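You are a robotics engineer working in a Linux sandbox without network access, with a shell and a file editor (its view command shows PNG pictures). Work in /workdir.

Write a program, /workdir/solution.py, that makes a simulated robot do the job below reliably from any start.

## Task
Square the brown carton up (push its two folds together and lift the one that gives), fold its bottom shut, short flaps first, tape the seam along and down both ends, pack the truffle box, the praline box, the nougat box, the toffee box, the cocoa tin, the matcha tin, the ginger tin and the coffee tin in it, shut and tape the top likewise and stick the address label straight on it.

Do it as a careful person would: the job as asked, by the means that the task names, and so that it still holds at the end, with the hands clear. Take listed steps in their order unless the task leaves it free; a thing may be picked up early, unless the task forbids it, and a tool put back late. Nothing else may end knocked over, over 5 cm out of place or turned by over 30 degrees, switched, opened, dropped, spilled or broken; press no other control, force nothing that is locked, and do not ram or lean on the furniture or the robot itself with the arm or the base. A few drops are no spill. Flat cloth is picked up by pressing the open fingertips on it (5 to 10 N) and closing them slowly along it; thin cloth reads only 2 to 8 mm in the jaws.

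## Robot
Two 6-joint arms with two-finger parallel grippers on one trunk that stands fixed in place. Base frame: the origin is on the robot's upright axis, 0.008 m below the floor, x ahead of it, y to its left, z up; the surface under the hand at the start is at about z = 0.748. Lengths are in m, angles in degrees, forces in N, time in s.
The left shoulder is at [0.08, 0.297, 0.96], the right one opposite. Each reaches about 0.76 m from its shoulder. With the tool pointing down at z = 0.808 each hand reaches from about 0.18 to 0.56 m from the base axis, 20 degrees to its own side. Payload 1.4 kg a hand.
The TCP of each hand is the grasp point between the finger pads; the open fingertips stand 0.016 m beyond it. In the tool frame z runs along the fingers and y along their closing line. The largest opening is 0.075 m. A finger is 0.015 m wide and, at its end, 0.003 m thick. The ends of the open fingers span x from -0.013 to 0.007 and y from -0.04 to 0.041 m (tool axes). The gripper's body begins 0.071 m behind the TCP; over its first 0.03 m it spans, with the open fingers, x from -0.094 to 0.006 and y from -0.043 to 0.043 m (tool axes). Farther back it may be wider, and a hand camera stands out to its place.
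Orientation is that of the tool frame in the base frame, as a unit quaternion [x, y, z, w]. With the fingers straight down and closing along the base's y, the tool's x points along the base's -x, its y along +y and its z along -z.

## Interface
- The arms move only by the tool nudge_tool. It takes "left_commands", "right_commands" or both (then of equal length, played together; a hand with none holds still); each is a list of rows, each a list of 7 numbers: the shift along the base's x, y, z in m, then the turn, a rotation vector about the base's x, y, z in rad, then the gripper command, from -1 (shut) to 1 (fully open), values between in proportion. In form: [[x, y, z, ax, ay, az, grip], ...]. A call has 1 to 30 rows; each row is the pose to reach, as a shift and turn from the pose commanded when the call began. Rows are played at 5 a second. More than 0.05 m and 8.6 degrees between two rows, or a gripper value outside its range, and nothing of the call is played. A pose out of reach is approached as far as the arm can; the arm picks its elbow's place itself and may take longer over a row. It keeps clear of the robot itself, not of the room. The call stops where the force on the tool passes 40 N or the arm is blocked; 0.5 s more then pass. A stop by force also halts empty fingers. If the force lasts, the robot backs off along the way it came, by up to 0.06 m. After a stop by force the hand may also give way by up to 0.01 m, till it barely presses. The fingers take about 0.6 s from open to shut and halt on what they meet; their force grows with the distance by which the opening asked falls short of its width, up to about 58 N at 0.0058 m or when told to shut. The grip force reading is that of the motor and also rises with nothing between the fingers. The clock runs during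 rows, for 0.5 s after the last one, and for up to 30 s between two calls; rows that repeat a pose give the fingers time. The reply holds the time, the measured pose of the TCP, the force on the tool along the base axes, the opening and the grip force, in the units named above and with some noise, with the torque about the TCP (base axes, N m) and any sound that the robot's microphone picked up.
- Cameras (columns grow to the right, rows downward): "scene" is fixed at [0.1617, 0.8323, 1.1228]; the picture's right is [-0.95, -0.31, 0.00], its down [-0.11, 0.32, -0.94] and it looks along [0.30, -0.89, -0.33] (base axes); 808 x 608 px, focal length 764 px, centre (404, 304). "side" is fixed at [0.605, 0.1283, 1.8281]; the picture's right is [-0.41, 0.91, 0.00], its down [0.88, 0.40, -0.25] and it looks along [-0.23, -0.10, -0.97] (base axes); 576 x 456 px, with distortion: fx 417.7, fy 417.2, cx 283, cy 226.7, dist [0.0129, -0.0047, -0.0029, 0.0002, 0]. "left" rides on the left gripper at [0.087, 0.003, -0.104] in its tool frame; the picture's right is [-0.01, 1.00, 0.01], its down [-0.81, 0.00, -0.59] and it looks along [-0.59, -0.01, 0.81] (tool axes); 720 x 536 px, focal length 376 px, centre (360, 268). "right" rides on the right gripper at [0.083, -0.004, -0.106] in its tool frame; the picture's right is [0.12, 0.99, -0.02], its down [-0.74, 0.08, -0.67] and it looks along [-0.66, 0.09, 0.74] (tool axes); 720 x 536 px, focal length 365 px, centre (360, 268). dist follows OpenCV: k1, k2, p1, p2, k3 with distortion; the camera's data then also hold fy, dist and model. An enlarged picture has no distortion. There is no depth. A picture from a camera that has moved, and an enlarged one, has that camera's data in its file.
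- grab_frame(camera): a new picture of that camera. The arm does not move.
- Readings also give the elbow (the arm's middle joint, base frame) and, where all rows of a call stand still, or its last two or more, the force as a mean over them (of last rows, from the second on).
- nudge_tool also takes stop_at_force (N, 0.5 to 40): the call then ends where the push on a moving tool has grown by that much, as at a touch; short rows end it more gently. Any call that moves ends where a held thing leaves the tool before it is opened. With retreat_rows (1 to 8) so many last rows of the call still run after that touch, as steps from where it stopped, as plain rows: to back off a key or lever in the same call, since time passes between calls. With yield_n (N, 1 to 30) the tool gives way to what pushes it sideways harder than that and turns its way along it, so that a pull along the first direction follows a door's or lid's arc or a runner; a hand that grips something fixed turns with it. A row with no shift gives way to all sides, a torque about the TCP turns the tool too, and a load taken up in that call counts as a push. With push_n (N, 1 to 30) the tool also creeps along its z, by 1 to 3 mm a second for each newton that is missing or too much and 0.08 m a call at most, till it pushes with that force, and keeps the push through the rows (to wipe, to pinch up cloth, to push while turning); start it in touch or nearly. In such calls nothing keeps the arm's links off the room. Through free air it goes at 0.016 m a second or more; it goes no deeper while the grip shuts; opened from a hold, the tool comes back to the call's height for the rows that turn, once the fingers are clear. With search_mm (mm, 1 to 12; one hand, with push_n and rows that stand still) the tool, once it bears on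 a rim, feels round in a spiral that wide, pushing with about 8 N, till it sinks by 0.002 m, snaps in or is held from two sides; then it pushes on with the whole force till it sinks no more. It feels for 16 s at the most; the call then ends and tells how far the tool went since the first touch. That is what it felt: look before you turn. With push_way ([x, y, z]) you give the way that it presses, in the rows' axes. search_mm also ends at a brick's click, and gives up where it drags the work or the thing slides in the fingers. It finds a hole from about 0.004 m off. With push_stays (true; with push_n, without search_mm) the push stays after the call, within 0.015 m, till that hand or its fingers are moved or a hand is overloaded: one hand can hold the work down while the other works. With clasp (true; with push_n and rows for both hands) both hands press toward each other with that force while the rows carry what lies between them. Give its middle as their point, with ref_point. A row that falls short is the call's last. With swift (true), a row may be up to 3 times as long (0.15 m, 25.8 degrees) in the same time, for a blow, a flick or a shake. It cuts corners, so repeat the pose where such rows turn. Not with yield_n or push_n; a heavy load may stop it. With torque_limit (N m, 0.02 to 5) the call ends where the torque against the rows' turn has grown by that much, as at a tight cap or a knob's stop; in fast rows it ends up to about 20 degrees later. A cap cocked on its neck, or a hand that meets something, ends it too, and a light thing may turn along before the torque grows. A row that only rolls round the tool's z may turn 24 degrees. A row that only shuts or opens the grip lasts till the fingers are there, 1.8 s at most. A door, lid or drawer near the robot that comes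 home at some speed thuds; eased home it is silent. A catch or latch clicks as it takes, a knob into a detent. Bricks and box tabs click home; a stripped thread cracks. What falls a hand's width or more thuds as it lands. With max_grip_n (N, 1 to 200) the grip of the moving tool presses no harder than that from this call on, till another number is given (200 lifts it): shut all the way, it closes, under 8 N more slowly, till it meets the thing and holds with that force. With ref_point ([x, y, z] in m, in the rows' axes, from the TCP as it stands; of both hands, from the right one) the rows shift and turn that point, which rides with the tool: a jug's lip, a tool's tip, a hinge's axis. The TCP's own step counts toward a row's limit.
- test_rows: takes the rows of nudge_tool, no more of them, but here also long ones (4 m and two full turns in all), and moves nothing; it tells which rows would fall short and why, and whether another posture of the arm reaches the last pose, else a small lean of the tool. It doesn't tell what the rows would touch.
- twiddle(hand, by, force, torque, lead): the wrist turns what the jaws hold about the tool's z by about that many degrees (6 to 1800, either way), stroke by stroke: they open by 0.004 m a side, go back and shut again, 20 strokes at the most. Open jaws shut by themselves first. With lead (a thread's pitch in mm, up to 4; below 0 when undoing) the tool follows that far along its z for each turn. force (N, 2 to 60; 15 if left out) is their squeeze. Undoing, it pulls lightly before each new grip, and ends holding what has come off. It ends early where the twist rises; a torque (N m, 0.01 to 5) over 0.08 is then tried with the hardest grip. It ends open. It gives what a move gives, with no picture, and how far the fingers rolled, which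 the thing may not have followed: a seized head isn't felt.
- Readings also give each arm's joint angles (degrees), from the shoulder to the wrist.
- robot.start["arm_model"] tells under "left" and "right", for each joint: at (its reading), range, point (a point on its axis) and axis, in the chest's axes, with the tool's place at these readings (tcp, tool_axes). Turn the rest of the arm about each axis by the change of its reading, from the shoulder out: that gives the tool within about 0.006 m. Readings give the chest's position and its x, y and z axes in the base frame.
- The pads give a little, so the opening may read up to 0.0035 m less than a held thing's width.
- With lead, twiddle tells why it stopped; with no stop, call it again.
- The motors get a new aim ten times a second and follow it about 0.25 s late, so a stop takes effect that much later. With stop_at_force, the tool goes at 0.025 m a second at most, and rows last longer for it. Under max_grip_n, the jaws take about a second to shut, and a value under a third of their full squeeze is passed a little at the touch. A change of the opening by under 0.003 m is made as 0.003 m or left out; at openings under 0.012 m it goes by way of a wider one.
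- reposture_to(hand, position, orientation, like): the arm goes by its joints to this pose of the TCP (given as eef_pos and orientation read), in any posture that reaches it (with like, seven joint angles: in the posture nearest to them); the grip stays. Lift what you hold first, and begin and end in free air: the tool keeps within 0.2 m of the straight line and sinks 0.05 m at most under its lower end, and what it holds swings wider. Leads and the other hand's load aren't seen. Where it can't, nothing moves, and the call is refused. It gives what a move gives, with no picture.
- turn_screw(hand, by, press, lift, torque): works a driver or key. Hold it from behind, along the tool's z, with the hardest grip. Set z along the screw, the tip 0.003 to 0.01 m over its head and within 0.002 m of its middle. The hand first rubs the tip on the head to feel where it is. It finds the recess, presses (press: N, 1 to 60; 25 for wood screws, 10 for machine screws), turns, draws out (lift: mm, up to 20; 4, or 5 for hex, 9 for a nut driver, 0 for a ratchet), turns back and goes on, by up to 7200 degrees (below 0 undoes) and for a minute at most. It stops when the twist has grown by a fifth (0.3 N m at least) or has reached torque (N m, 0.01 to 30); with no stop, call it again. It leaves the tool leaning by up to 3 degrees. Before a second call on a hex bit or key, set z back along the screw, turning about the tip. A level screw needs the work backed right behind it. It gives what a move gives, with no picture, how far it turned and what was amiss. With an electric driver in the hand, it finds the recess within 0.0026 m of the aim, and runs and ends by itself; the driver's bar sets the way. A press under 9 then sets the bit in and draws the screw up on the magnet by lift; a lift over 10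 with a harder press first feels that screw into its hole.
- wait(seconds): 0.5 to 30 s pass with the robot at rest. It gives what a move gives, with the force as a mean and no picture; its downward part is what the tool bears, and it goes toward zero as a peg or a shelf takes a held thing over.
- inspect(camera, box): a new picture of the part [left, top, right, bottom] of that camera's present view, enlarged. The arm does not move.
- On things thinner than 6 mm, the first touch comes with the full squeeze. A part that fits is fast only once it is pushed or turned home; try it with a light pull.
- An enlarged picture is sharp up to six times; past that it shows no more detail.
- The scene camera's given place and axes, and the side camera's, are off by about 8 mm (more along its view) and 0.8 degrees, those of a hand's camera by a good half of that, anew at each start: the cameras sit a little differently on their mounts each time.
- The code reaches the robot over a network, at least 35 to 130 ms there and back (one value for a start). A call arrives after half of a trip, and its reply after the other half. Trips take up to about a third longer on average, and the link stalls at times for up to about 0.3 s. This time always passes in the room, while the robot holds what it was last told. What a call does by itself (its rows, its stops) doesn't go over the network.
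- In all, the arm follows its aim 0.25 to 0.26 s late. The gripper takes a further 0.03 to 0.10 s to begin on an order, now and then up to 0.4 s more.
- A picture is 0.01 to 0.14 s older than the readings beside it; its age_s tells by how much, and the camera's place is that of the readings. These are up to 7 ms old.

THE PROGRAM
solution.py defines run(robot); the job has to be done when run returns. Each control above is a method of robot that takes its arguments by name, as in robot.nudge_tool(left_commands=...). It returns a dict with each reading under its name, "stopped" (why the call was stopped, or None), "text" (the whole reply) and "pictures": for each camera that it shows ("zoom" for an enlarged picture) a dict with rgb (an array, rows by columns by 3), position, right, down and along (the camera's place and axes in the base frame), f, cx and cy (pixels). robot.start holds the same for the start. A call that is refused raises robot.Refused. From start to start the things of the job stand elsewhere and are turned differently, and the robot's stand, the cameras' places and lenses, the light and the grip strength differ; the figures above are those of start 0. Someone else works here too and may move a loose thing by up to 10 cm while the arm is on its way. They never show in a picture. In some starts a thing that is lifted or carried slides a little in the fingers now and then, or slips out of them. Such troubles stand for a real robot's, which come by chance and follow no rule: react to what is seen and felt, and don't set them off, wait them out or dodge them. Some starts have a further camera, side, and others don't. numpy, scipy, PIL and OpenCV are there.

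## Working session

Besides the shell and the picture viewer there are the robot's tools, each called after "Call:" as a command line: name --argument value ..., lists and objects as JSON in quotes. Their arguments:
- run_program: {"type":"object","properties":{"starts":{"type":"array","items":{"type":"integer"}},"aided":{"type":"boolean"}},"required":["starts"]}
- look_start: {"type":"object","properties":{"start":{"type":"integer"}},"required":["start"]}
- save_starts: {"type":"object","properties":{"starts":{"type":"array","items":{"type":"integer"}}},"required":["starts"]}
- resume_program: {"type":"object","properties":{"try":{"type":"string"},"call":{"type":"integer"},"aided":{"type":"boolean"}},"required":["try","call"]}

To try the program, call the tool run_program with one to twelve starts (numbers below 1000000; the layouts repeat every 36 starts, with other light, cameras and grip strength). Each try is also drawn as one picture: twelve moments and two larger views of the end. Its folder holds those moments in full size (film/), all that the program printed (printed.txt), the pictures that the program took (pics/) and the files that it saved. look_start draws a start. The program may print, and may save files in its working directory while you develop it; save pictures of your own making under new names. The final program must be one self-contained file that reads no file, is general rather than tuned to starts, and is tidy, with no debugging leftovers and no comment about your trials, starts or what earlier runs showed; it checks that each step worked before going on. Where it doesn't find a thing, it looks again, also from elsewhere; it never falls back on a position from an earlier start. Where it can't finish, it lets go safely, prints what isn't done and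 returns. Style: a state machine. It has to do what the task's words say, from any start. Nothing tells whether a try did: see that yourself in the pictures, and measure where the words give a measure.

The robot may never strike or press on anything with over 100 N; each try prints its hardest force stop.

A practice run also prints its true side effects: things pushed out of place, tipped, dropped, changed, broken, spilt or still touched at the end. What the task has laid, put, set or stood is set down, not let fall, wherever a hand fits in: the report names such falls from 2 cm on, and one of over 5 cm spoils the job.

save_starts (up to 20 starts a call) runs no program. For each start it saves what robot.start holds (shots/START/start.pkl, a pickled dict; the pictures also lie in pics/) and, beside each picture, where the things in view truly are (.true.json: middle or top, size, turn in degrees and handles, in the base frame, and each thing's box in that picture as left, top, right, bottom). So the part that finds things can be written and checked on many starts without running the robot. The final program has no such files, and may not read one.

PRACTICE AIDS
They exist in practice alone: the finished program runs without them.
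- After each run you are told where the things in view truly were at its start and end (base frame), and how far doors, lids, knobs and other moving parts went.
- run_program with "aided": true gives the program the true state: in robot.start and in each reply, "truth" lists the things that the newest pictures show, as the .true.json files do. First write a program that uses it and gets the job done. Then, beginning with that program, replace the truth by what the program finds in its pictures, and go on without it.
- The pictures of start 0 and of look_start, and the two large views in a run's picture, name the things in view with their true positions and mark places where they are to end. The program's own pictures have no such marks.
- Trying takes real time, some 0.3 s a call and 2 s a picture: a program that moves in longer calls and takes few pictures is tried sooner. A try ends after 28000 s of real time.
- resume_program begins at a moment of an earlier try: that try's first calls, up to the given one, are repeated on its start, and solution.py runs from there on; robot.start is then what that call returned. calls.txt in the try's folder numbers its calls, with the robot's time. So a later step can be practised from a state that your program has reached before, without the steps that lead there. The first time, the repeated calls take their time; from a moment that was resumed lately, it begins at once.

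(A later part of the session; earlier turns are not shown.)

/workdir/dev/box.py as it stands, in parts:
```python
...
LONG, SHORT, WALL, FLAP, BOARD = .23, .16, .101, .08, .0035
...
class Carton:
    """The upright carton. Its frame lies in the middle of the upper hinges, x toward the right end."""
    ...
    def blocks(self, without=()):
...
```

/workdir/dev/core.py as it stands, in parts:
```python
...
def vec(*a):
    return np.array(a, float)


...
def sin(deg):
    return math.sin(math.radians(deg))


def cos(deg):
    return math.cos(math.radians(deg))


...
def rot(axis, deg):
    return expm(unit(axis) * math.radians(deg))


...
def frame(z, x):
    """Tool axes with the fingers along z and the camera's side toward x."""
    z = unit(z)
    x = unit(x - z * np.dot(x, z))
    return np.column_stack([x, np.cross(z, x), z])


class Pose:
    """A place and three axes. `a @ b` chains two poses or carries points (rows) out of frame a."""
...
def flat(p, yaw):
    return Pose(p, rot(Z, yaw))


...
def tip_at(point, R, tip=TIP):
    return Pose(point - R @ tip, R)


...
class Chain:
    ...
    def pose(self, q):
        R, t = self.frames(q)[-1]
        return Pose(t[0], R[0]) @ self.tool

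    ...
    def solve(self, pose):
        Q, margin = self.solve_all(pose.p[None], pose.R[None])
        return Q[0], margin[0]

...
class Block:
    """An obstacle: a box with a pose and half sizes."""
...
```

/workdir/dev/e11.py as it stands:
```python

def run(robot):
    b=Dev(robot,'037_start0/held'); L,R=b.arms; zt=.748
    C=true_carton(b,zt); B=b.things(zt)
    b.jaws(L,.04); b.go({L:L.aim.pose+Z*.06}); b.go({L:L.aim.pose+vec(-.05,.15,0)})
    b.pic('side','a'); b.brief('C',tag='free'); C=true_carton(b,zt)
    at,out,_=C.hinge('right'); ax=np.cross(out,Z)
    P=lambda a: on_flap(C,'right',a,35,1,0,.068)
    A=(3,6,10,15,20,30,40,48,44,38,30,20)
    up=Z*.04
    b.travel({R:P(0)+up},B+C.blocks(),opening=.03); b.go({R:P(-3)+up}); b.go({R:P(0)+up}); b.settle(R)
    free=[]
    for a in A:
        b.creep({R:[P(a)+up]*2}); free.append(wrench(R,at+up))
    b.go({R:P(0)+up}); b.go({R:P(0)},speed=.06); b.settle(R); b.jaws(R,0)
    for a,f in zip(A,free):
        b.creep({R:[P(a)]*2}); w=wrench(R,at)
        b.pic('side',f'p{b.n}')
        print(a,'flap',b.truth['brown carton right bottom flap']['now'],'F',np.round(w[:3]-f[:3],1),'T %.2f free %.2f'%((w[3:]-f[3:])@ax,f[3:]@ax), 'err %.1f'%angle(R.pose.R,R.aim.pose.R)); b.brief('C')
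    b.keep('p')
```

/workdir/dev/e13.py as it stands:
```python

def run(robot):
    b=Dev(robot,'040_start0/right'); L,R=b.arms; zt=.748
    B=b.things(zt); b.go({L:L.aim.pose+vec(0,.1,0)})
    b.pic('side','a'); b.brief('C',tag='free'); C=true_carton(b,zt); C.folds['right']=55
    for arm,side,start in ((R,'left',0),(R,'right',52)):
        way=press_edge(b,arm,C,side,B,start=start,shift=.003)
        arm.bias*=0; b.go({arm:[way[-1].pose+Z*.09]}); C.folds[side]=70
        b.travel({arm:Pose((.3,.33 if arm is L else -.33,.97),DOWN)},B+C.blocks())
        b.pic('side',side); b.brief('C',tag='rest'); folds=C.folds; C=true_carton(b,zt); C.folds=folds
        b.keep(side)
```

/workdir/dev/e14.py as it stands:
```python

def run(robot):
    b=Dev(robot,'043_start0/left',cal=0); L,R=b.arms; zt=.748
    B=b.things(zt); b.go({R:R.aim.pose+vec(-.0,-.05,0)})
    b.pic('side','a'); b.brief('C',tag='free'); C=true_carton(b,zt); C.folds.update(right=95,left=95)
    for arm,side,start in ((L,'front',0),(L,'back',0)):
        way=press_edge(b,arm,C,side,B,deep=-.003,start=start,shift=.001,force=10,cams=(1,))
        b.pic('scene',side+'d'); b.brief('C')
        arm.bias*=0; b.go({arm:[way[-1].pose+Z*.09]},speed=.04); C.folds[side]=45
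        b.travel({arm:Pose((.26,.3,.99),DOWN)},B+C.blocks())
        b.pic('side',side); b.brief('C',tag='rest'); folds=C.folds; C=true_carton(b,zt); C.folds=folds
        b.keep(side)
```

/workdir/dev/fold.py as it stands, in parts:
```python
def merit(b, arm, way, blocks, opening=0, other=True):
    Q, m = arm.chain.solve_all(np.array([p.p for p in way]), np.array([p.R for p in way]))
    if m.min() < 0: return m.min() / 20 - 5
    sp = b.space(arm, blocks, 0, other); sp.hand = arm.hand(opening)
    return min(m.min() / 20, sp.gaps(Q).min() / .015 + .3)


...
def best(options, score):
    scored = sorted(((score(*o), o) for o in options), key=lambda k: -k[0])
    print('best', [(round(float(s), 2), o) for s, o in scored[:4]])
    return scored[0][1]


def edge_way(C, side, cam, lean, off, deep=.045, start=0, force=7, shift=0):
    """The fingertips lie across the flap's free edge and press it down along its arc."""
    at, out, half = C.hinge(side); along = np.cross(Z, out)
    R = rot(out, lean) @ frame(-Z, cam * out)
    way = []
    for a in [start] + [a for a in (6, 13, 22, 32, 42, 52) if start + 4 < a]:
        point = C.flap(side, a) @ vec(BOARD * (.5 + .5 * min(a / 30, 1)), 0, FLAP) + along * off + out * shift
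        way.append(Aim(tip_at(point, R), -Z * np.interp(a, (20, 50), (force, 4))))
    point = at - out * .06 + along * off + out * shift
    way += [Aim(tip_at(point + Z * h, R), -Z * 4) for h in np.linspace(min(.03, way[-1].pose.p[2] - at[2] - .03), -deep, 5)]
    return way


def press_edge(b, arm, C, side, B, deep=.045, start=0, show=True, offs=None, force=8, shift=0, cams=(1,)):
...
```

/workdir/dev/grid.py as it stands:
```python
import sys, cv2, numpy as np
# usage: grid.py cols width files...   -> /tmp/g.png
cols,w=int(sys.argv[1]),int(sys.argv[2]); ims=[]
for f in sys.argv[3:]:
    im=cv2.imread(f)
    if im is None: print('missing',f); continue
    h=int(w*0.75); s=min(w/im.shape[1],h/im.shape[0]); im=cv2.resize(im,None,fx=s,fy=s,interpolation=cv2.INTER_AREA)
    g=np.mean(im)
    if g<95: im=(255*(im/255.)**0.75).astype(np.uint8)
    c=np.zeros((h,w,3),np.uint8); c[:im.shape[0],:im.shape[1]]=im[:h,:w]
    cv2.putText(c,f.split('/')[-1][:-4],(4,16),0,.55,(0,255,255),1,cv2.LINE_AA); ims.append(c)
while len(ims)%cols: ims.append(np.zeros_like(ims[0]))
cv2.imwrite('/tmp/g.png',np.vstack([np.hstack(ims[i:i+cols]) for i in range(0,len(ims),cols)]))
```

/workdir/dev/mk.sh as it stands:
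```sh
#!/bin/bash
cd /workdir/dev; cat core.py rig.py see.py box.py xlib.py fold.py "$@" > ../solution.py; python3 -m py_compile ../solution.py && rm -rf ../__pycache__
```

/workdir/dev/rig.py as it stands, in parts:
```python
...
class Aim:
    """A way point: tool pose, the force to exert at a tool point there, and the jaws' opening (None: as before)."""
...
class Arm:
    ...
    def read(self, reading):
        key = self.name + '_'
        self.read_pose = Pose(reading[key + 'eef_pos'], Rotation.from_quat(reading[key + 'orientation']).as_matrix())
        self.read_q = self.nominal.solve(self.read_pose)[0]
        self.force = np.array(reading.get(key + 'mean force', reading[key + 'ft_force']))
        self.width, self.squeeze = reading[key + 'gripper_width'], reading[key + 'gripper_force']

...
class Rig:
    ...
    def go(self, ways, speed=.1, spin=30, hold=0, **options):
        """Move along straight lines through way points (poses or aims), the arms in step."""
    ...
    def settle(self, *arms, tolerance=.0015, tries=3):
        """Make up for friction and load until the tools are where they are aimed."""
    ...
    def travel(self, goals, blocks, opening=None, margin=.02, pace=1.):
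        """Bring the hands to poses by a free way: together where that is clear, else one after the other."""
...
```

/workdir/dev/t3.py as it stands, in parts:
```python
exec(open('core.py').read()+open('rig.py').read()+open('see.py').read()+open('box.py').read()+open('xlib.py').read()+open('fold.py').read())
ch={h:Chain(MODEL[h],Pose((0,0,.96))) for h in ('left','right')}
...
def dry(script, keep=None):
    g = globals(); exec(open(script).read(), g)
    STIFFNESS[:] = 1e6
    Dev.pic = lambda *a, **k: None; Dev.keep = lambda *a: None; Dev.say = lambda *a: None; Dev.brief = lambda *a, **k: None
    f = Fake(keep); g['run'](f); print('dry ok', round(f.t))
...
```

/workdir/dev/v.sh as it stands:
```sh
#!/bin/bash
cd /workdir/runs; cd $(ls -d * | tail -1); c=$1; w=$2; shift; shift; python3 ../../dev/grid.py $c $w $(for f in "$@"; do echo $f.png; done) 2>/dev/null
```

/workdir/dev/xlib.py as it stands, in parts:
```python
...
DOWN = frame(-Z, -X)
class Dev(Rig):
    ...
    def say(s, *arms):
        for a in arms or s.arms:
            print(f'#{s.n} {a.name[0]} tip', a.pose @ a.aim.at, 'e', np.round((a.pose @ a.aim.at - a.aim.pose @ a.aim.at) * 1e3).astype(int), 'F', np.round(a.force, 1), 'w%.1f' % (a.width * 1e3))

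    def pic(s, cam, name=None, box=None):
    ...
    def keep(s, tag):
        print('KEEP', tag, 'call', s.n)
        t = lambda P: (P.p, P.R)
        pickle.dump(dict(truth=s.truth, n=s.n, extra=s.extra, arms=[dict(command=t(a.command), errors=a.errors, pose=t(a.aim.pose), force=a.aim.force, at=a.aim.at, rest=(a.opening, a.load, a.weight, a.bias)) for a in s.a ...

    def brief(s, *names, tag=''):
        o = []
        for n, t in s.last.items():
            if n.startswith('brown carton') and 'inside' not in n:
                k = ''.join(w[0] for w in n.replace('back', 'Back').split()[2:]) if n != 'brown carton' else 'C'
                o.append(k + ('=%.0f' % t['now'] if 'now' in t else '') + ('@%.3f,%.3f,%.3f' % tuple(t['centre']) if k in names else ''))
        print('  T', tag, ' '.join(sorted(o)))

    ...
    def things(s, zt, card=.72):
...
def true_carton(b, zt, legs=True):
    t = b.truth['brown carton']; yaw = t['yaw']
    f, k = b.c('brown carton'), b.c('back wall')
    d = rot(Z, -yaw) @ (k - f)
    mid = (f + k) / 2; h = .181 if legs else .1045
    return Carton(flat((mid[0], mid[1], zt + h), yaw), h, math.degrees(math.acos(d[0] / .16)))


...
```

View /tmp/g.png

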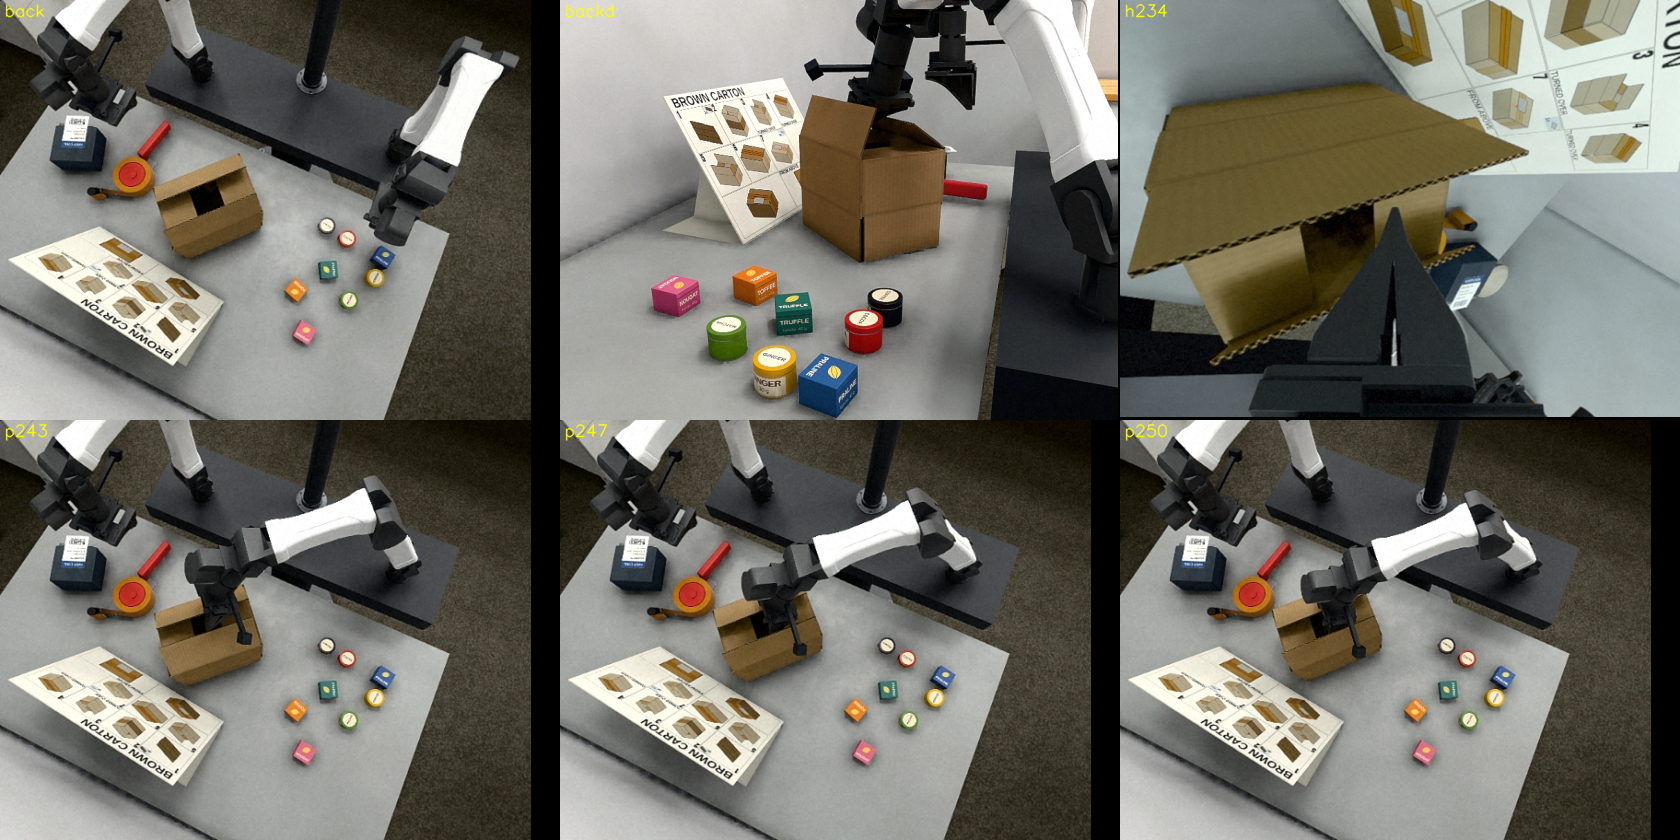

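```bash
cd /workdir/dev; python3 - <<'EOF'
s=open('fold.py').read()
s=s.replace("0, FLAP) + along * off + out * shift\n","0, FLAP) + along * off + out * (shift + .008 * (a / 52) ** 2)\n")
s=s.replace("point = at - out * .06 + along * off + out * shift","point = at - out * .056 + along * off + out * shift")
s+='''

def hold_way(C, cam, lean, off, gap=.05):
    """The open hand straddles the seam and presses both long flaps shut."""
    u, v = C.pose.R[:, 0], C.pose.R[:, 1]
    R = rot(v, lean) @ frame(-Z, cam * u)
    K = vec(max((-.013, .007), key=lambda x: -R[2, 0] * x), 0, .016)
    return [Aim(tip_at(C.pose @ vec(off, 0, BOARD + h), R, K), -Z * f, w, K) for h, f, w in ((.075, 0, .075), (.04, 2, .075), (.02, 6, .075), (.01, 8, .06), (0, 10, gap))]
'''
open('fold.py','w').write(s)
EOF
cat > e17.py <<'EOF'

def run(robot):
    b=Dev(robot,'047_start0/back',cal=0); L,R=b.arms; zt=.748
    B=b.things(zt)
    b.pic('side','a'); b.brief('C',tag='free'); C=true_carton(b,zt); C.folds.update(right=95,left=95,front=48,back=21)
    for arm,side,start in ((L,'back',21),):
        way=press_edge(b,arm,C,side,B,deep=-.003,start=start,shift=.001,force=10,cams=(1,))
        arm.bias*=0; b.go({arm:[way[-1].pose+Z*.09]},speed=.04); C.folds[side]=47
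        b.travel({arm:Pose((.26,.3,.99),DOWN)},B+C.blocks())
        b.pic('side',side); b.brief('C',tag='rest'); folds=C.folds; C=true_carton(b,zt); C.folds=folds
        b.keep(side)
    o=best(product((1,-1),range(-60,61,10),(-.08,)),lambda *o:merit(b,L,[a.pose for a in hold_way(C,*o)],B+C.blocks(['front','back']),.075)-abs(o[1])/300)
    way=hold_way(C,*o)
    b.travel({L:way[0].pose},B+C.blocks(),opening=.075); b.settle(L)
    for a in way[1:]:
        b.go({L:a},speed=.04,hold=2); b.say(L); b.pic('side',f'p{b.n}'); b.brief('C')
    for f in (14,18):
        b.go({L:Aim(a.pose,-Z*f,None,a.at)},hold=2); b.say(L); b.pic('side',f'p{b.n}'); b.brief('C')
    b.pic('scene','scene'); b.brief('C'); b.keep('shut')
EOF
./mk.sh e17.py; ./q <<'EOF'
from t3 import *
dry('e17.py','047_start0/back')
EOF
```

```text
best [(1.47, (1, -40, 0)), (1.45, (1, -30, 0)), (1.42, (1, -50, 0)), (0.81, (1, -40, -0.03))]
best [(0.81, (-1, -30, -0.08)), (0.79, (-1, -40, -0.08)), (0.75, (-1, -50, -0.08)), (0.69, (-1, -60, -0.08))]
dry ok 35
```

Call:
resume_program --try "047_start0" --call 255 --aided true

```text
start 0: the program ran to its end; ended at 392 s after 36 calls; force stops 0; side effects: order carton back bottom is still touched; order carton front bottom is still touched; picture: runs/048_start0/film.png
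truly, at the start (base frame, m): brown carton middle [0.387, 0.045, 0.749], turned -89.0 degrees; truffle box middle [0.423, 0.257, 0.766], turned -152.0 degrees; brown carton inside top [0.343, 0.044, 0.831], turned -89.0 degrees; praline box middle [0.328, 0.382, 0.766], turned 79.0 degrees; nougat box middle [0.602, 0.26, 0.766], turned 83.0 degrees; toffee box middle [0.51, 0.197, 0.766], turned -107.0 degrees; cocoa tin middle [0.322, 0.272, 0.766], turned 84.0 degrees; matcha tin middle [0.476, 0.336, 0.766], turned -6.0 degrees; ginger tin middle [0.392, 0.38, 0.766], turned 173.0 degrees; coffee tin middle [0.311, 0.206, 0.766], turned 79.0 degrees; address label middle [0.366, -0.559, 0.823], turned -68.0 degrees; brown carton back bottom flap middle [0.3, -0.117, 0.759], turned to 0.0 degrees (shut 90.0, open 0.0); brown carton front bottom flap middle [0.296, 0.043, 0.749], turned to 0.0 degrees (shut 90.0, open 0.0); brown carton left bottom flap middle [0.299, 0.078, 0.756], turned to 0.0 degrees (shut 90.0, open 0.0); brown carton back wall middle [0.391, -0.115, 0.759], turned to 178.0 degrees (shut 90.0, open 0.0); brown carton left wall middle [0.387, 0.08, 0.756], turned to 2.0 degrees (shut 90.0, open 0.0)
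truly, at the end (base frame, m): brown carton middle [0.357, -0.167, 0.879], turned -42.0 degrees; truffle box middle [0.423, 0.257, 0.766], turned -152.0 degrees; brown carton inside top [0.411, -0.106, 0.924], turned -42.0 degrees; praline box middle [0.328, 0.382, 0.766], turned 79.0 degrees; nougat box middle [0.602, 0.26, 0.766], turned 83.0 degrees; toffee box middle [0.51, 0.197, 0.766], turned -107.0 degrees; cocoa tin middle [0.322, 0.272, 0.766], turned 84.0 degrees; matcha tin middle [0.476, 0.336, 0.766], turned -6.0 degrees; ginger tin middle [0.392, 0.38, 0.766], turned 173.0 degrees; coffee tin middle [0.311, 0.206, 0.766], turned 79.0 degrees; address label middle [0.366, -0.559, 0.823], turned -68.0 degrees; brown carton left bottom flap middle [0.356, -0.058, 0.924], turned to 93.0 degrees (shut 90.0, open 0.0); brown carton left wall middle [0.326, -0.03, 0.879], turned to 87.9 degrees (shut 90.0, open 0.0); brown carton back bottom flap middle [0.443, -0.079, 0.93], turned to 89.2 degrees (shut 90.0, open 0.0); brown carton front bottom flap middle [0.384, -0.137, 0.93], turned to 90.4 degrees (shut 90.0, open 0.0); brown carton back wall middle [0.47, -0.049, 0.879], turned to 92.1 degrees (shut 90.0, open 0.0)
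truly, parts that move: brown carton back bottom flap turns from 90 (shut) to 0 (open) degrees: 0 at the start, -12.1 to 89.2 on the way, 89.2 at the end; brown carton front bottom flap turns from 90 (shut) to 0 (open) degrees: 0 at the start, -0.7 to 90.4 on the way, 90.4 at the end; brown carton left bottom flap turns from 90 (shut) to 0 (open) degrees: 0 at the start, -0.6 to 167.1 on the way, 93 at the end; brown carton back wall turns from 90 (shut) to 0 (open) degrees: 178 at the start, 45 to 178 on the way, 92.1 at the end; brown carton left wall turns from 90 (shut) to 0 (open) degrees: 2 at the start, 2 to 135 on the way, 87.9 at the end; brown carton left top flap turns from 90 (shut) to 0 (open) degrees: 0 at the start, -0.2 to 1.2 on the way, -0.2 at the end; brown carton back top flap turns from 90 (shut) to 0 (open) degrees: 0 at the start, 0 to 2.4 on the way, 1 at the end; brown carton front top flap turns from 90 (shut) to 0 (open) degrees: 1.3 at the start, 0.1 to 2.2 on the way, 2.1 at the end
  T free C@0.357,-0.155,0.879 fbf=48 ftf=2 rbf=97
best [(1.47, (1, -40, 0)), (1.45, (1, -30, 0)), (1.42, (1, -50, 0)), (0.81, (1, -40, -0.03))]
#261 l tip [ 0.4548 -0.0568  1.0049] e [1 0 0] F [ 0.  -0.3  1.7] w0.0
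#264 l tip [ 0.4372 -0.0753  0.9881] e [2 3 7] F [-0.1  0.7  5.8] w0.0
  T back Bbf=44 Bw=92 C@0.362,-0.153,0.879 fbf=48 lbf=93 lw=88 rbf=97
#268 l tip [ 0.4399 -0.0788  0.9507] e [7 1 5] F [ 0.7 -0.7  6.9] w0.0
  T back Bbf=72 Bw=92 C@0.368,-0.157,0.879 fbf=60 lbf=93 rbf=97
#271 l tip [ 0.4404 -0.0769  0.941 ] e [7 3 9] F [1.  0.8 8.2] w0.0
  T back Bbf=79 Bw=92 C@0.366,-0.159,0.879 fbf=69 lbf=93 rbf=97
  T rest C@0.358,-0.167,0.879 fbf=48 ftf=2 rbf=97
KEEP back call 275
best [(0.82, (-1, -30, -0.08)), (0.79, (-1, -40, -0.08)), (0.75, (-1, -50, -0.08)), (0.7, (-1, -60, -0.08))]
#279 l tip [ 0.3558 -0.0481  0.9724] e [1 6 0] F [-0.3  0.3  1.3] w74.9
  T  Bbf=46 Bw=92 C@0.358,-0.167,0.879 fbf=49 lbf=93 lw=88
#281 l tip [ 0.3573 -0.0452  0.9524] e [2 9 0] F [ 1.4 -1.3  7.5] w74.9
  T  Bbf=58 Bw=92 C@0.357,-0.167,0.879 fbf=68 lbf=93 lw=88 rbf=97
#283 l tip [ 0.357  -0.0449  0.9444] e [ 2 10  2] F [ 0.8 -1.   9.1] w59.8
  T  Bbf=70 Bw=92 C@0.357,-0.167,0.879 fbf=77 lbf=93 lw=88
#285 l tip [ 0.3568 -0.0447  0.9334] e [ 2 10  1] F [-1.4  1.4  9. ] w49.3
  T  Bbf=84 Bw=92 C@0.357,-0.167,0.879 fbf=87 lbf=93 lw=88
#287 l tip [ 0.3559 -0.0446  0.9291] e [ 1 10 -3] F [ 0.9 -1.  14.1] w49.3
  T  Bbf=89 Bw=92 C@0.357,-0.167,0.879 fbf=90 lbf=93 lw=88
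#289 l tip [ 0.3548 -0.0433  0.9281] e [ 0 11 -4] F [ 1.2 -0.5 17.6] w49.3
  T  Bbf=89 Bw=92 C@0.357,-0.167,0.879 fbf=90 lbf=93 lw=88
  T  Bbf=89 Bw=92 C@0.357,-0.167,0.879 fbf=90 lbf=93 lw=88
KEEP shut call 291
```

```bash
cd /workdir/dev
./v.sh 2 800 scene p289; cat old/e13.py old/e14.py; sed -n '/def gun/,$p' old/xlib.py | head -60
```

```text
def run(robot):
    k=pickle.load(open('/workdir/runs/016_start0/keep_pre.pkl','rb'))
    b=Bot(robot,k['model']); b.n=55; b.L.grip=b.Rh.grip=-1; zt=.748
    w=.1185
    def poses(c,psi,gap=0,F=0):
        d=rot(Y,psi)@X; o={}
        for h,n in ((b.L,-Y),(b.Rh,Y)):
            p,R=clasp_pose(c,n,d,w+gap)
            o[h.name]=loaded(h,p,R,n*F+Z*(.45 if F else 0),g=1)
        return o
    def go(ps,**k): b.go(left=[p['left'] for p in ps],right=[p['right'] for p in ps],**k)
    b.go(left=[(b.L.p+vec(0,.06,.10),None)],right=[(b.Rh.p+vec(0,-.06,.02),None)],say=False)
    b.pic('scene'); brief(b,'C','lw','rw')
    c=(np.array(b.truth['brown carton left wall']['centre'])+b.truth['brown carton right wall']['centre'])/2
    go([poses(c+Z*.08,50,.05),poses(c,40,.03),poses(c,40,.01)],hold=1,step=.02)
    b.pic('scene','a'); brief(b,'C','lw','rw')
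    go([poses(c,40,0),poses(c,40,0,9)],hold=2,step=.008,turn=2)
    b.pic('scene','b'); brief(b,'C','lw','rw')
    def at(th): 
        return vec(.389-.03*th/90,.02-.025*th/90,zt+.02+.13*math.sin(math.radians(th))+.083*math.cos(math.radians(th)))
    for ths in ((0,15,30,45),(60,75,90)):
        go([poses(at(t),40+t,0,9) for t in ths],hold=1,step=.015,turn=4)
        b.pic('scene',f'c{ths[-1]}'); brief(b,'C','lw','rw','lbf','ltf')
    b.keep('up')
    e=at(90)-Z*.022
    go([poses(e,130,0,9)],hold=2,step=.005)
    b.pic('scene','d'); brief(b,'C','lw','rw')
    go([poses(e,130,0,0),poses(e,130,.04)],hold=2,step=.008)
    b.pic('scene','e'); brief(b,'C','lw','rw','lbf','ltf')
    b.keep('stand')

def run(robot):
    k=pickle.load(open('/workdir/runs/016_start0/keep_pre.pkl','rb'))
    b=Bot(robot,k['model']); b.n=59; b.L.grip=b.Rh.grip=1; zt=.748
    c=vec(.389,.018,zt+.083); w=.1185
    def poses(c,psi,gap=0,F=0):
        d=rot(Y,psi)@X; o={}
        for h,n in ((b.L,-Y),(b.Rh,Y)):
            p,R=clasp_pose(c,n,d,w+gap)
            o[h.name]=loaded(h,p,R,n*F+Z*(.45 if F else 0),g=1)
        return o
    def go(ps,**k): b.go(left=[p['left'] for p in ps],right=[p['right'] for p in ps],**k)
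    go([poses(c,38,0),poses(c,38,0,10)],hold=2,step=.008,turn=2)
    b.pic('scene','b'); brief(b,'C','lw','rw')
    b.pic('left','l0'); b.pic('right','r0')
    for i,dz in enumerate((.015,.03,.05)):
        go([poses(c+Z*dz,38,0,10)],hold=2,step=.005,turn=4)
        b.pic('scene',f'c{i}'); brief(b,'C','lw','rw')
    b.pic('left','l1'); b.pic('right','r1')
def gun_grasp(lean, gx=-.06):
    """TCP pose in the gun's frame."""
    return vec(gx, -.0165, 0), rot(Y, -lean) @ DOWN


def gun_at(P, t, phi, grasp, n=-Z):
    c, s = math.cos(math.radians(phi)), math.sin(math.radians(phi))
    gx, gy = c * n + s * t, s * n - c * t
    G = np.column_stack([gx, gy, np.cross(gx, gy)])
    return P + G @ (grasp[0] - ROLLER), G @ grasp[1]


def jway(h, *poses, g=None):
    """Way points that interpolate the joints."""
    q0 = h.chain.solve(h.cp, h.cR)[0]; out = []
    for ps in poses:
        q1, m = h.chain.solve(ps[0], ps[1])
        if m < 0: raise RuntimeError(f'jway {ps[0]} q {np.round(np.degrees(q1))} {m}')
        n = int(np.degrees(np.abs(q1 - q0).max()) / 4) + 1
        out += [(*h.chain.fk(q0 + (q1 - q0) * i / n), ps[2] if len(ps) > 2 else g) for i in range(1, n + 1)]
        q0 = q1
    return out


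def gun_cmd(h, P, t, phi, gr, F=vec(0, 0, 0), n=-Z, fix=np.eye(3)):
    """Command that holds the roller at P, pushing with F there, and bears the gun's weight."""
    p, R = gun_at(P, t, phi, (gr[0], fix @ gr[1]), n)
    G = R @ (fix @ gr[1]).T
    com = P + G @ (vec(.015, 0, 0) - ROLLER); W = vec(0, 0, 4.4)
    q, e = h.chain.solve(p, R)
    if e < 0: raise RuntimeError(f'gun pose {np.round(np.degrees(q))} {e}')
    return h.chain.fk(q + h.chain.jac(q).T @ np.r_[F + W, np.cross(P - p, F) + np.cross(com - p, W)] / KP)
def hull(w=0.):
    P=[]
    for s in (1,-1):
        for x in (-.013,.007):
            for y in (0,.0023): P.append((x,s*(w/2+y),.016))
        for x,y in ((-.094,.004),(.007,.024),(-.05,.024)): P.append((x,s*(w/2+y),-.062))
        for x in (-.094,.006):
            for z in (-.071,-.101): P.append((x,s*.043,z))
    for z in (-.11,-.16,-.2):
        for a in range(0,360,45): P.append((-.044+.04*math.cos(math.radians(a)),.04*math.sin(math.radians(a)),z))
    for d in np.vstack([np.eye(3),-np.eye(3)]): P.append(tuple(vec(.095,0,-.118)+.018*d))
    return np.array(P)


TIP = vec(-.003, 0, .016)


def clasp_pose(c, n, d, w, g=30):
    """Open fingertips on a wall: c carton centre, n inward normal, d the way the tool leans."""
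    R = frame(math.cos(math.radians(g)) * n + math.sin(math.radians(g)) * d, d)
    return c - n * w - R @ vec(-.013, 0, .016), R


def brief(b, *names):
    o = []
    for n, t in b.last.items():
        if n.startswith('brown carton') and 'inside' not in n:
            k = ''.join(w[0] for w in n.split()[2:]) if n != 'brown carton' else 'C'
```

View /tmp/g.png

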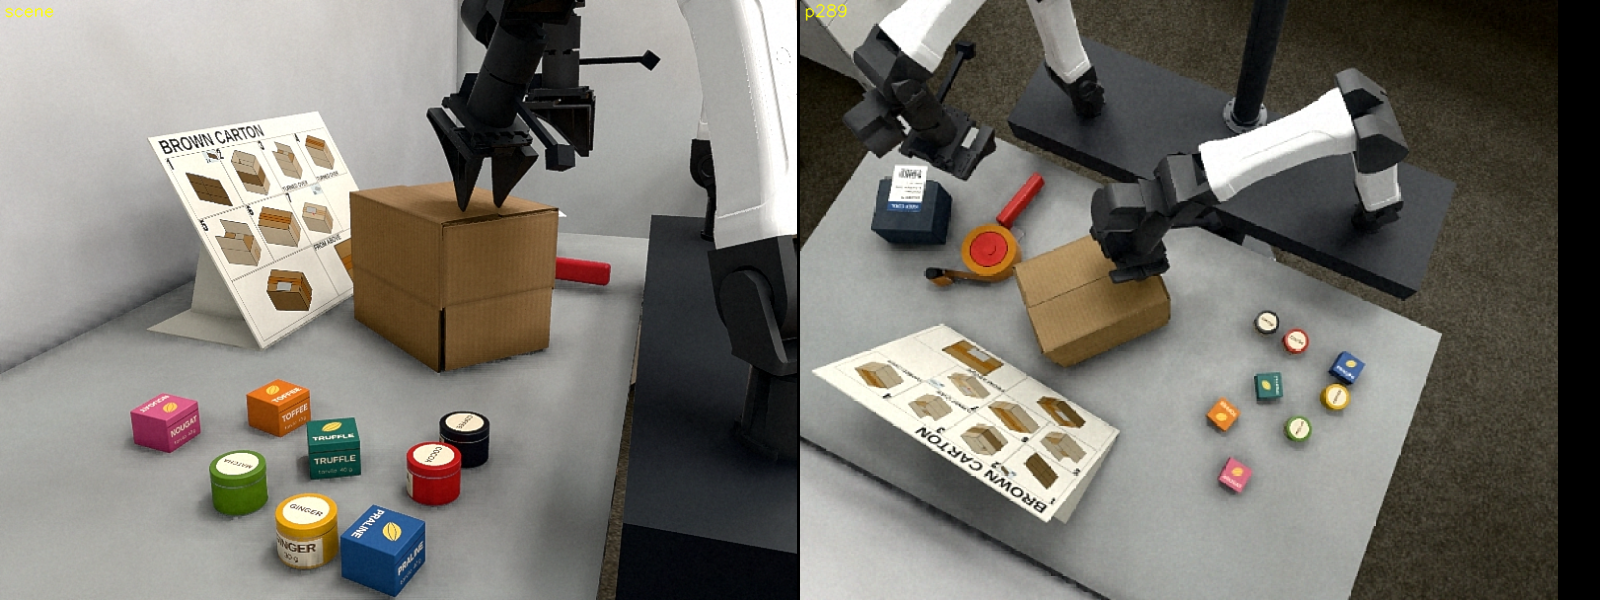

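```bash
cd /workdir/runs; for d in 00[1-9]* 01[0-5]*; do echo "$d: $(ls $d | grep png | tr '\n' ' ' | sed 's/.png//g')"; done; cat ../dev/old/e11.py | head -40
```

```text
002_start1: card film gun 
004_start1: feed film v0 v1 v2 v3 z0 z1 z2 z3 
005_start0: a0 a0l a0r a1 a1r b10 b20 b35 b50 b70 b90 c film 
006_start0: b14 b20 b25 b30 b34 b37 b8 c film 
007_start0: film fold front_open front_shut side tips tips_side 
008_start0: b0.0015_0.004 b0.0015_0.006 b0.0015_0.008 b0.0015_0.0095 b0.003_0.006 b0.003_0.008 c film 
009_start0: b12 b15 b18 b21 b24 b27 b6 b9 c film 
010_start0: b15 b30 b45 b60 b75 b90 film o0.03 o0.06 o0 r0.03 r0.06 r0 
011_start0: film o1 o100 o110 o80 o90 r1 r2 s0 s1 
012_start0: film g0 g1 g2 g3 g4 g5 z0.04 z0.1 z0 
013_start6: film g1 g2 g3 
014_start6: film g4 g5 up z0.04 z0.1 z0 
015_start6: a b c film p15 p25 p35 p42 

def run(robot):
    b=resume(robot,'/workdir/runs/014_start6/keep_over.pkl'); zt=.731
    sc=b.pic('scene'); gr=gun_grasp(20,-.065); h=b.Rh
    t=-X
    P=vec(.45,-.10,zt+.012+.0115)
    def st(tag):
        b.zoom('scene',sc,P+t*.04,.07,tag); g=b.last.get('red tape gun'); print(tag,g and (g['centre'],g['yaw'],g['tilt']))
    b.go(right=jway(h,gun_cmd(h,P+Z*.03,t,0,gr)),hold=2); st('a')
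    b.go(right=[gun_cmd(h,P,t,0,gr,-Z*4),gun_cmd(h,P,t,0,gr,-Z*15)],hold=4,step=.005); st('b')
    b.go(right=[gun_cmd(h,P+t*.05,t,0,gr,-Z*15+t*2)],hold=2,step=.005); st('c')
    b.go(right=[gun_cmd(h,P+t*.09,t,0,gr,-Z*4)],hold=2,step=.005)
    P=vec(.33,-.10,P[2])
    for phi in (15,25,35,42):
        try: b.go(right=[gun_cmd(h,P,t,phi,gr,-Z*8)],hold=3,step=.005,turn=2); st(f'p{phi}')
        except RuntimeError as e: print(e)
```

```bash
cd /workdir/runs; python3 ../dev/grid.py 3 600 013_start6/g1.png 013_start6/g2.png 013_start6/g3.png 014_start6/g4.png 014_start6/g5.png 014_start6/z0.04.png 015_start6/b.png 015_start6/c.png 015_start6/p42.png
```

```text
(no output)
```

View /tmp/g.png

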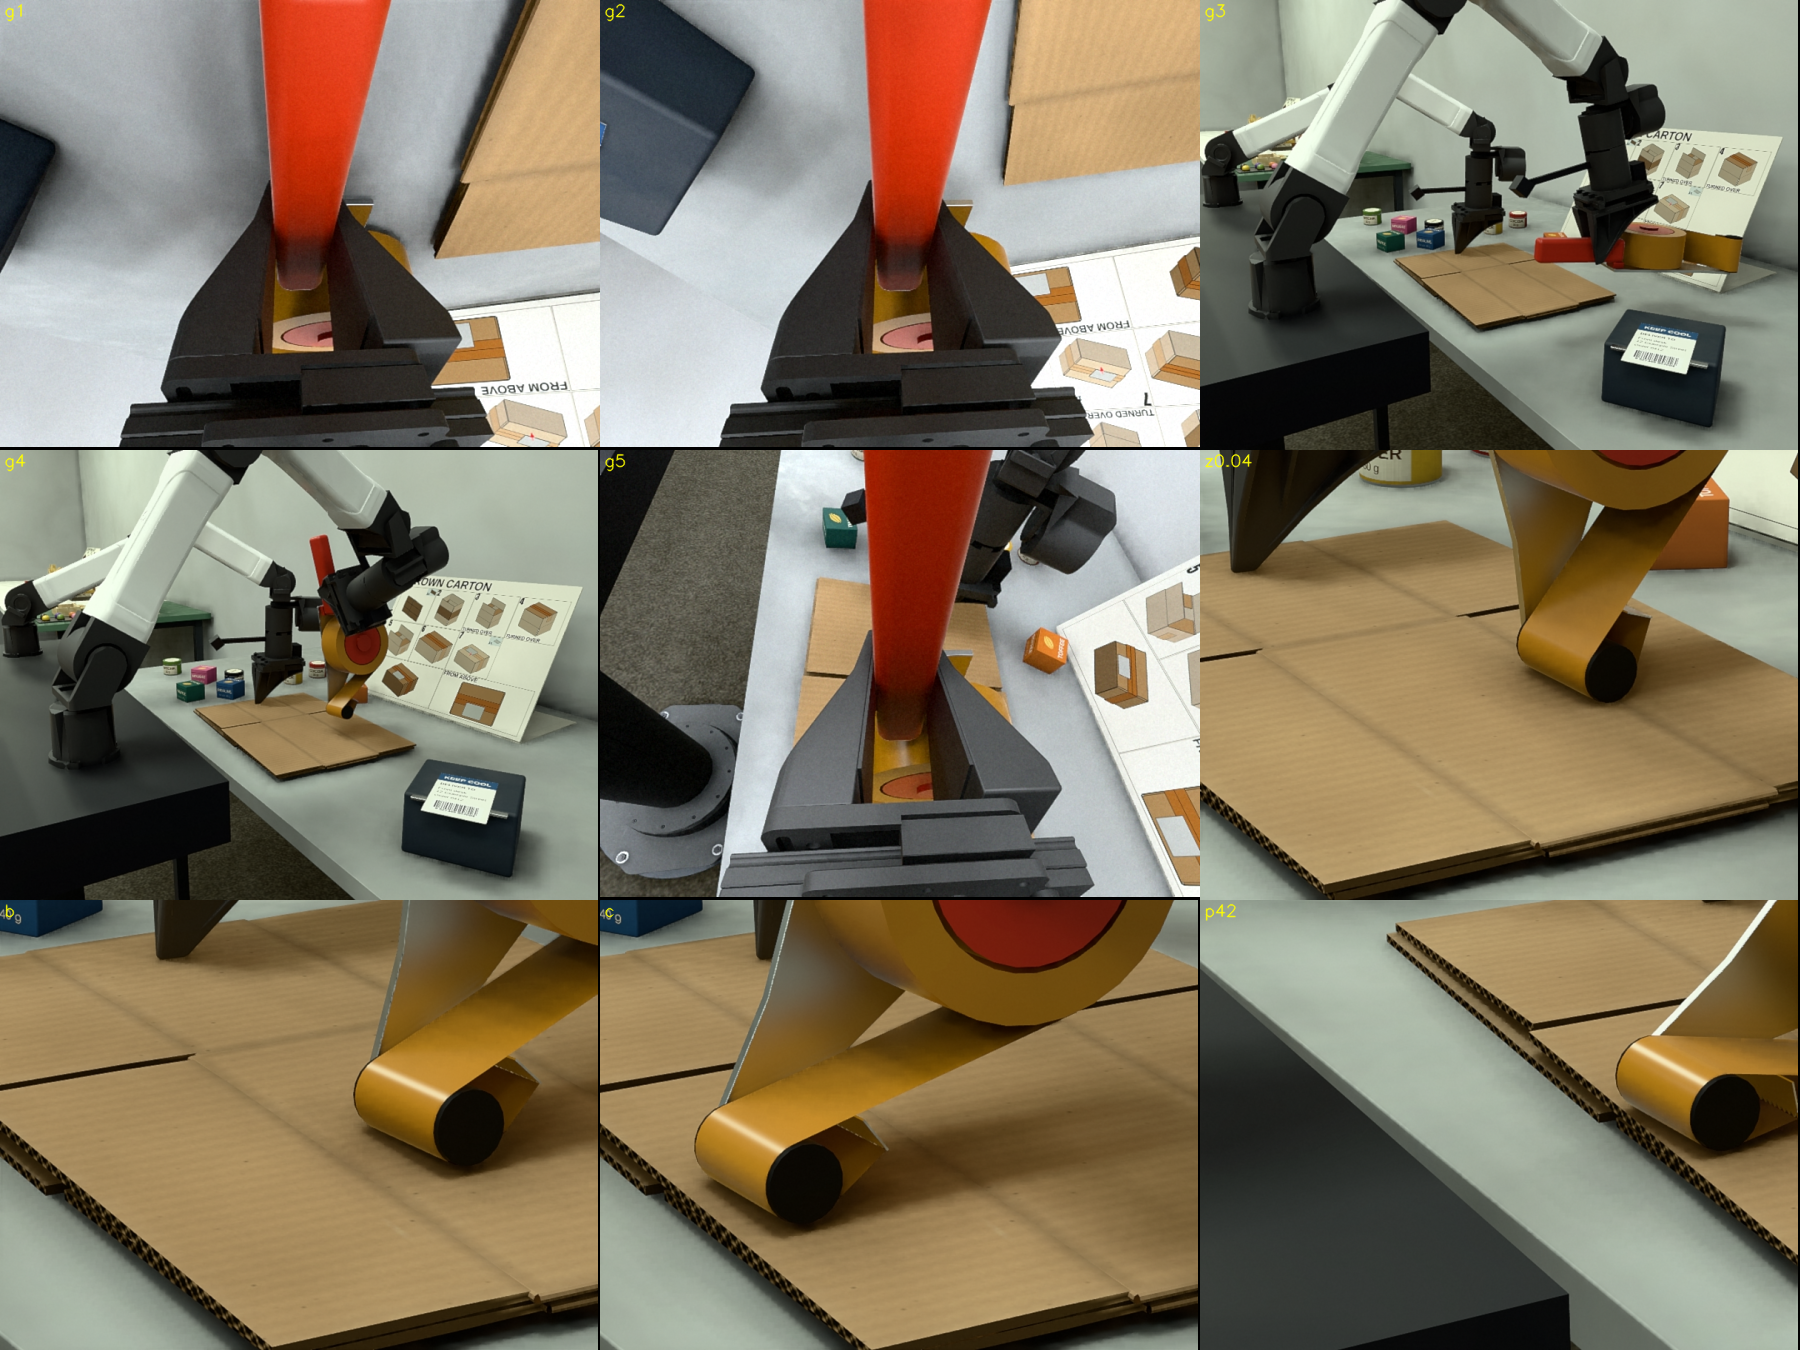

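```bash
cd /workdir/dev; cat > gun.py <<'EOF'


# ---------------------------------------------------------------- the tape gun

ROLLER, ROLLER_RADIUS, GUN_HEIGHT = vec(.1422, -.052, .001), .0115, .029
GUN_BALLS = np.array([(.038 + .03 * cos(a), .009 + .03 * sin(a), 0, .028) for a in range(0, 360, 45)]
                     + [(*ROLLER[:2], z, ROLLER_RADIUS) for z in (-.017, 0, .015)]
                     + [(x, y, z, r) for x, y, r in ((.122, -.036, .012), (.1, -.04, .014)) for z in (-.015, .012)]
                     + [(x, -.0165, -.004, .018) for x in (-.138, -.11, -.08, -.05, -.03)])


def gun_grasp(reverse, lean=20, gx=None):
    """The tool on the handle, in the gun's frame; reversed, its camera is on the side of the roll."""
    gx = gx or (-.045 if reverse else -.065)
    return Pose((gx, -.0165, -.003), frame(sin(lean) * X - cos(lean) * Z, X if reverse else -X))


def gun_blocks(gun):
    return [Block(gun @ Pose((.038, .009, -.002)), (.052, .052, .027)), Block(gun @ Pose((.118, -.04, -.002)), (.036, .024, .027)),
            Block(gun @ Pose((-.085, -.0165, -.008)), (.069, .011, .021))]


def gun_on(roller, travel, phi):
    """The gun with its roller at a point, rolling along `travel`, its handle tipped back by phi."""
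    gx, gy = sin(phi) * travel - cos(phi) * Z, -cos(phi) * travel - sin(phi) * Z
    return tip_at(roller, np.column_stack([gx, gy, np.cross(gx, gy)]), ROLLER)


def tape_way(C, tab=.05, first=10, last=-55):
    """Roller places, gun angle and inward normal, from the right wall over the seam and down the left one."""
    half, r, way = LONG / 2 + BOARD, ROLLER_RADIUS, []
    for z in np.linspace(-tab, -.012, 4):
        way.append((vec(half + r, 0, z), first, -X))
    for a in (15, 45, 75):
        way.append((vec(half - .007 + (r + .005) * cos(a), 0, -.0035 + (r + .005) * sin(a)), first - 5, -vec(cos(a), 0, sin(a))))
    for x in np.linspace(half - .02, .02 - half, 11):
        way.append((vec(x, 0, BOARD + r), np.interp(x, (-half, 0, half), (last + 5, -5, 0)), -Z))
    for a in (105, 135, 165):
        way.append((vec(.007 - half + (r + .005) * cos(a), 0, -.0035 + (r + .005) * sin(a)), last, -vec(cos(a), 0, sin(a))))
    for z in np.linspace(-.012, -tab - .02, 5):
        way.append((vec(-half - r, 0, z), last, X))
    return [(C.pose @ p, phi, C.pose.R @ n) for p, phi, n in way]
EOF
sed -i 's/box.py xlib.py/box.py gun.py xlib.py/' mk.sh; sed -i "s/+open('xlib.py')/+open('gun.py').read()+open('xlib.py')/" t3.py
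./q <<'EOF'
from t3 import *
print(np.degrees(ch['right'].limits).T)
for z in (.929,.8525):
  for c,yaw in (((.413,-.108),-42),((.42,0),-42),((.5,0),-42),((.42,0),-60),((.35,0),-30)):
    C=Carton(flat((*c,z),yaw),z-.748)
    for lean in (10,20,30):
        g=gun_grasp(True,lean); W=tape_way(C)
        m=[ch['right'].solve(gun_on(p,-C.pose.R[:,0],phi)@g) for p,phi,n in W]
        print(z,c,yaw,lean,[int(k[1]) for k in m[::2]], np.round(np.degrees(m[0][0])),np.round(np.degrees(m[-1][0])))
EOF
```

```text
[[-148.  -88.    2.  -88.    2. -118.]
 [ 173.  118.  175.   88.  178.  118.]]
0.929 (0.413, -0.108) -42 10 [30, 30, 33, 34, 42, 48, 56, 48, 44, 40, 40, 36, 33] [ -9.  17. 101.  -9.  33.  -5.] [ 88.   4. 143. -49. 138. -49.]
0.929 (0.413, -0.108) -42 20 [34, 34, 37, 38, 47, 53, 60, 59, 54, 34, 32, 32, 32] [ -7.  20.  86.  18.  36. -19.] [ 89.   5. 134. -28. 146. -40.]
0.929 (0.413, -0.108) -42 30 [39, 39, 38, 36, 46, 50, 52, 58, 54, 28, 26, 26, 26] [ -5.  27.  69.  42.  42. -28.] [ 89.   9. 121.  -3. 151. -25.]
0.929 (0.42, 0) -42 10 [45, 45, 48, 50, 59, 66, 65, 62, 59, 42, 41, 40, 40] [  6.  18. 101. -15.  47.   1.] [ 87.  24. 117. -43. 137. -49.]
0.929 (0.42, 0) -42 20 [46, 46, 51, 52, 62, 69, 73, 74, 53, 34, 33, 32, 32] [ 7. 21. 88.  8. 49. -8.] [ 88.  26. 106. -22. 145. -40.]
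0.929 (0.42, 0) -42 30 [49, 46, 42, 40, 51, 54, 55, 58, 49, 28, 27, 27, 27] [  8.  27.  70.  31.  52. -15.] [ 89.  31.  91.   4. 151. -26.]
0.929 (0.5, 0) -42 10 [44, 44, 47, 48, 56, 62, 68, 73, 69, 53, 52, 51, 47] [ 5. 36. 75. -7. 46.  1.] [ 76.  27. 114. -43. 126. -51.]
0.929 (0.5, 0) -42 20 [34, 22, 20, 20, 50, 64, 71, 76, 64, 44, 43, 42, 42] [ 6. 41. 56. 20. 48. -8.] [ 78.  28. 104. -26. 135. -45.]
0.929 (0.5, 0) -42 30 [-5, -18, -19, -20, 10, 28, 42, 58, 58, 36, 35, 35, 35] [  7.  60.  14.  56.  51. -16.] [ 79.  32.  91.  -5. 142. -36.]
0.929 (0.42, 0) -60 10 [53, 57, 61, 63, 62, 62, 64, 55, 40, 28, 28, 27, 27] [  7.   1. 122. -22.  66.   6.] [ 82.  44.  83. -25. 150. -45.]
0.929 (0.42, 0) -60 20 [63, 63, 69, 70, 74, 74, 73, 53, 37, 22, 21, 21, 21] [  7.   3. 110.  -2.  65.   1.] [ 83.  49.  64.   6. 156. -29.]
0.929 (0.42, 0) -60 30 [64, 64, 58, 56, 56, 56, 55, 49, 23, -26, -31, -22, -11] [ 8.  8. 97. 18. 66. -3.] [ 82.  72.  14.  59. 159.  -7.]
0.929 (0.35, 0) -30 10 [36, 36, 39, 40, 49, 56, 57, 51, 49, 40, 39, 38, 38] [  9.  15. 105. -13.  38.  -2.] [101.  12. 134. -47. 139. -49.]
0.929 (0.35, 0) -30 20 [38, 38, 42, 43, 53, 60, 68, 63, 55, 32, 31, 31, 31] [ 10.  17.  91.  13.  41. -14.] [102.  13. 124. -26. 147. -39.]
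0.929 (0.35, 0) -30 30 [43, 43, 43, 42, 49, 52, 54, 59, 50, 26, 25, 25, 25] [ 12.  23.  74.  36.  45. -22.] [102.  17. 110.   1. 152. -24.]
0.8525 (0.413, -0.108) -42 10 [30, 30, 33, 34, 42, 46, 40, 32, 28, 30, 30, 28, 20] [ -9.  23. 111. -26.  33.  -5.] [ 88.  23. 148. -72. 138. -49.]
0.8525 (0.413, -0.108) -42 20 [34, 34, 37, 38, 47, 53, 50, 42, 38, 34, 32, 32, 32] [ -7.  23. 100.   2.  36. -19.] [ 89.  19. 140. -49. 146. -40.]
0.8525 (0.413, -0.108) -42 30 [39, 39, 43, 44, 52, 58, 62, 52, 49, 28, 26, 26, 26] [ -5.  27.  86.  25.  42. -28.] [ 89.  19. 129. -21. 151. -25.]
0.8525 (0.42, 0) -42 10 [45, 45, 48, 50, 58, 53, 50, 47, 49, 42, 41, 38, 32] [  6.  25. 111. -32.  47.   1.] [ 87.  37. 120. -58. 137. -49.]
0.8525 (0.42, 0) -42 20 [46, 46, 51, 52, 62, 64, 60, 57, 53, 34, 33, 32, 32] [  7.  24. 100.  -8.  49.  -8.] [ 88.  36. 111. -37. 145. -40.]
0.8525 (0.42, 0) -42 30 [49, 49, 54, 55, 66, 72, 73, 69, 49, 28, 27, 27, 27] [  8.  28.  87.  14.  52. -15.] [ 89.  38.  98. -10. 151. -26.]
0.8525 (0.5, 0) -42 10 [44, 44, 47, 48, 56, 62, 66, 59, 57, 45, 43, 38, 32] [  5.  40.  85. -22.  46.   1.] [ 76.  38. 117. -58. 126. -51.]
0.8525 (0.5, 0) -42 20 [45, 45, 49, 50, 59, 64, 71, 69, 64, 44, 43, 42, 42] [ 6. 42. 72.  3. 48. -8.] [ 78.  38. 109. -41. 135. -45.]
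0.8525 (0.5, 0) -42 30 [28, 18, 22, 23, 57, 66, 69, 76, 58, 36, 35, 35, 35] [  7.  49.  52.  29.  51. -16.] [ 79.  40.  98. -19. 142. -36.]
0.8525 (0.42, 0) -60 10 [43, 45, 48, 49, 47, 47, 49, 55, 40, 28, 28, 27, 27] [  7.  10. 132. -41.  66.   6.] [ 82.  52.  87. -38. 150. -45.]
0.8525 (0.42, 0) -60 20 [52, 55, 58, 60, 58, 58, 60, 53, 37, 22, 21, 21, 21] [  7.   8. 123. -19.  65.   1.] [ 83.  55.  72.  -8. 156. -29.]
0.8525 (0.42, 0) -60 30 [63, 64, 70, 71, 70, 70, 72, 53, 35, 4, -2, 2, 9] [  8.  11. 111.   0.  66.  -3.] [ 82.  68.  38.  38. 159.  -7.]
0.8525 (0.35, 0) -30 10 [36, 36, 39, 40, 49, 46, 41, 35, 35, 39, 39, 32, 24] [  9.  21. 115. -30.  38.  -2.] [101.  28. 138. -67. 139. -49.]
0.8525 (0.35, 0) -30 20 [38, 38, 42, 43, 53, 56, 52, 45, 45, 32, 31, 31, 31] [ 10.  21. 104.  -4.  41. -14.] [102.  25. 129. -44. 147. -39.]
0.8525 (0.35, 0) -30 30 [43, 43, 47, 48, 58, 64, 63, 57, 50, 26, 25, 25, 25] [ 12.  24.  91.  19.  45. -22.] [102.  26. 118. -16. 152. -24.]
```

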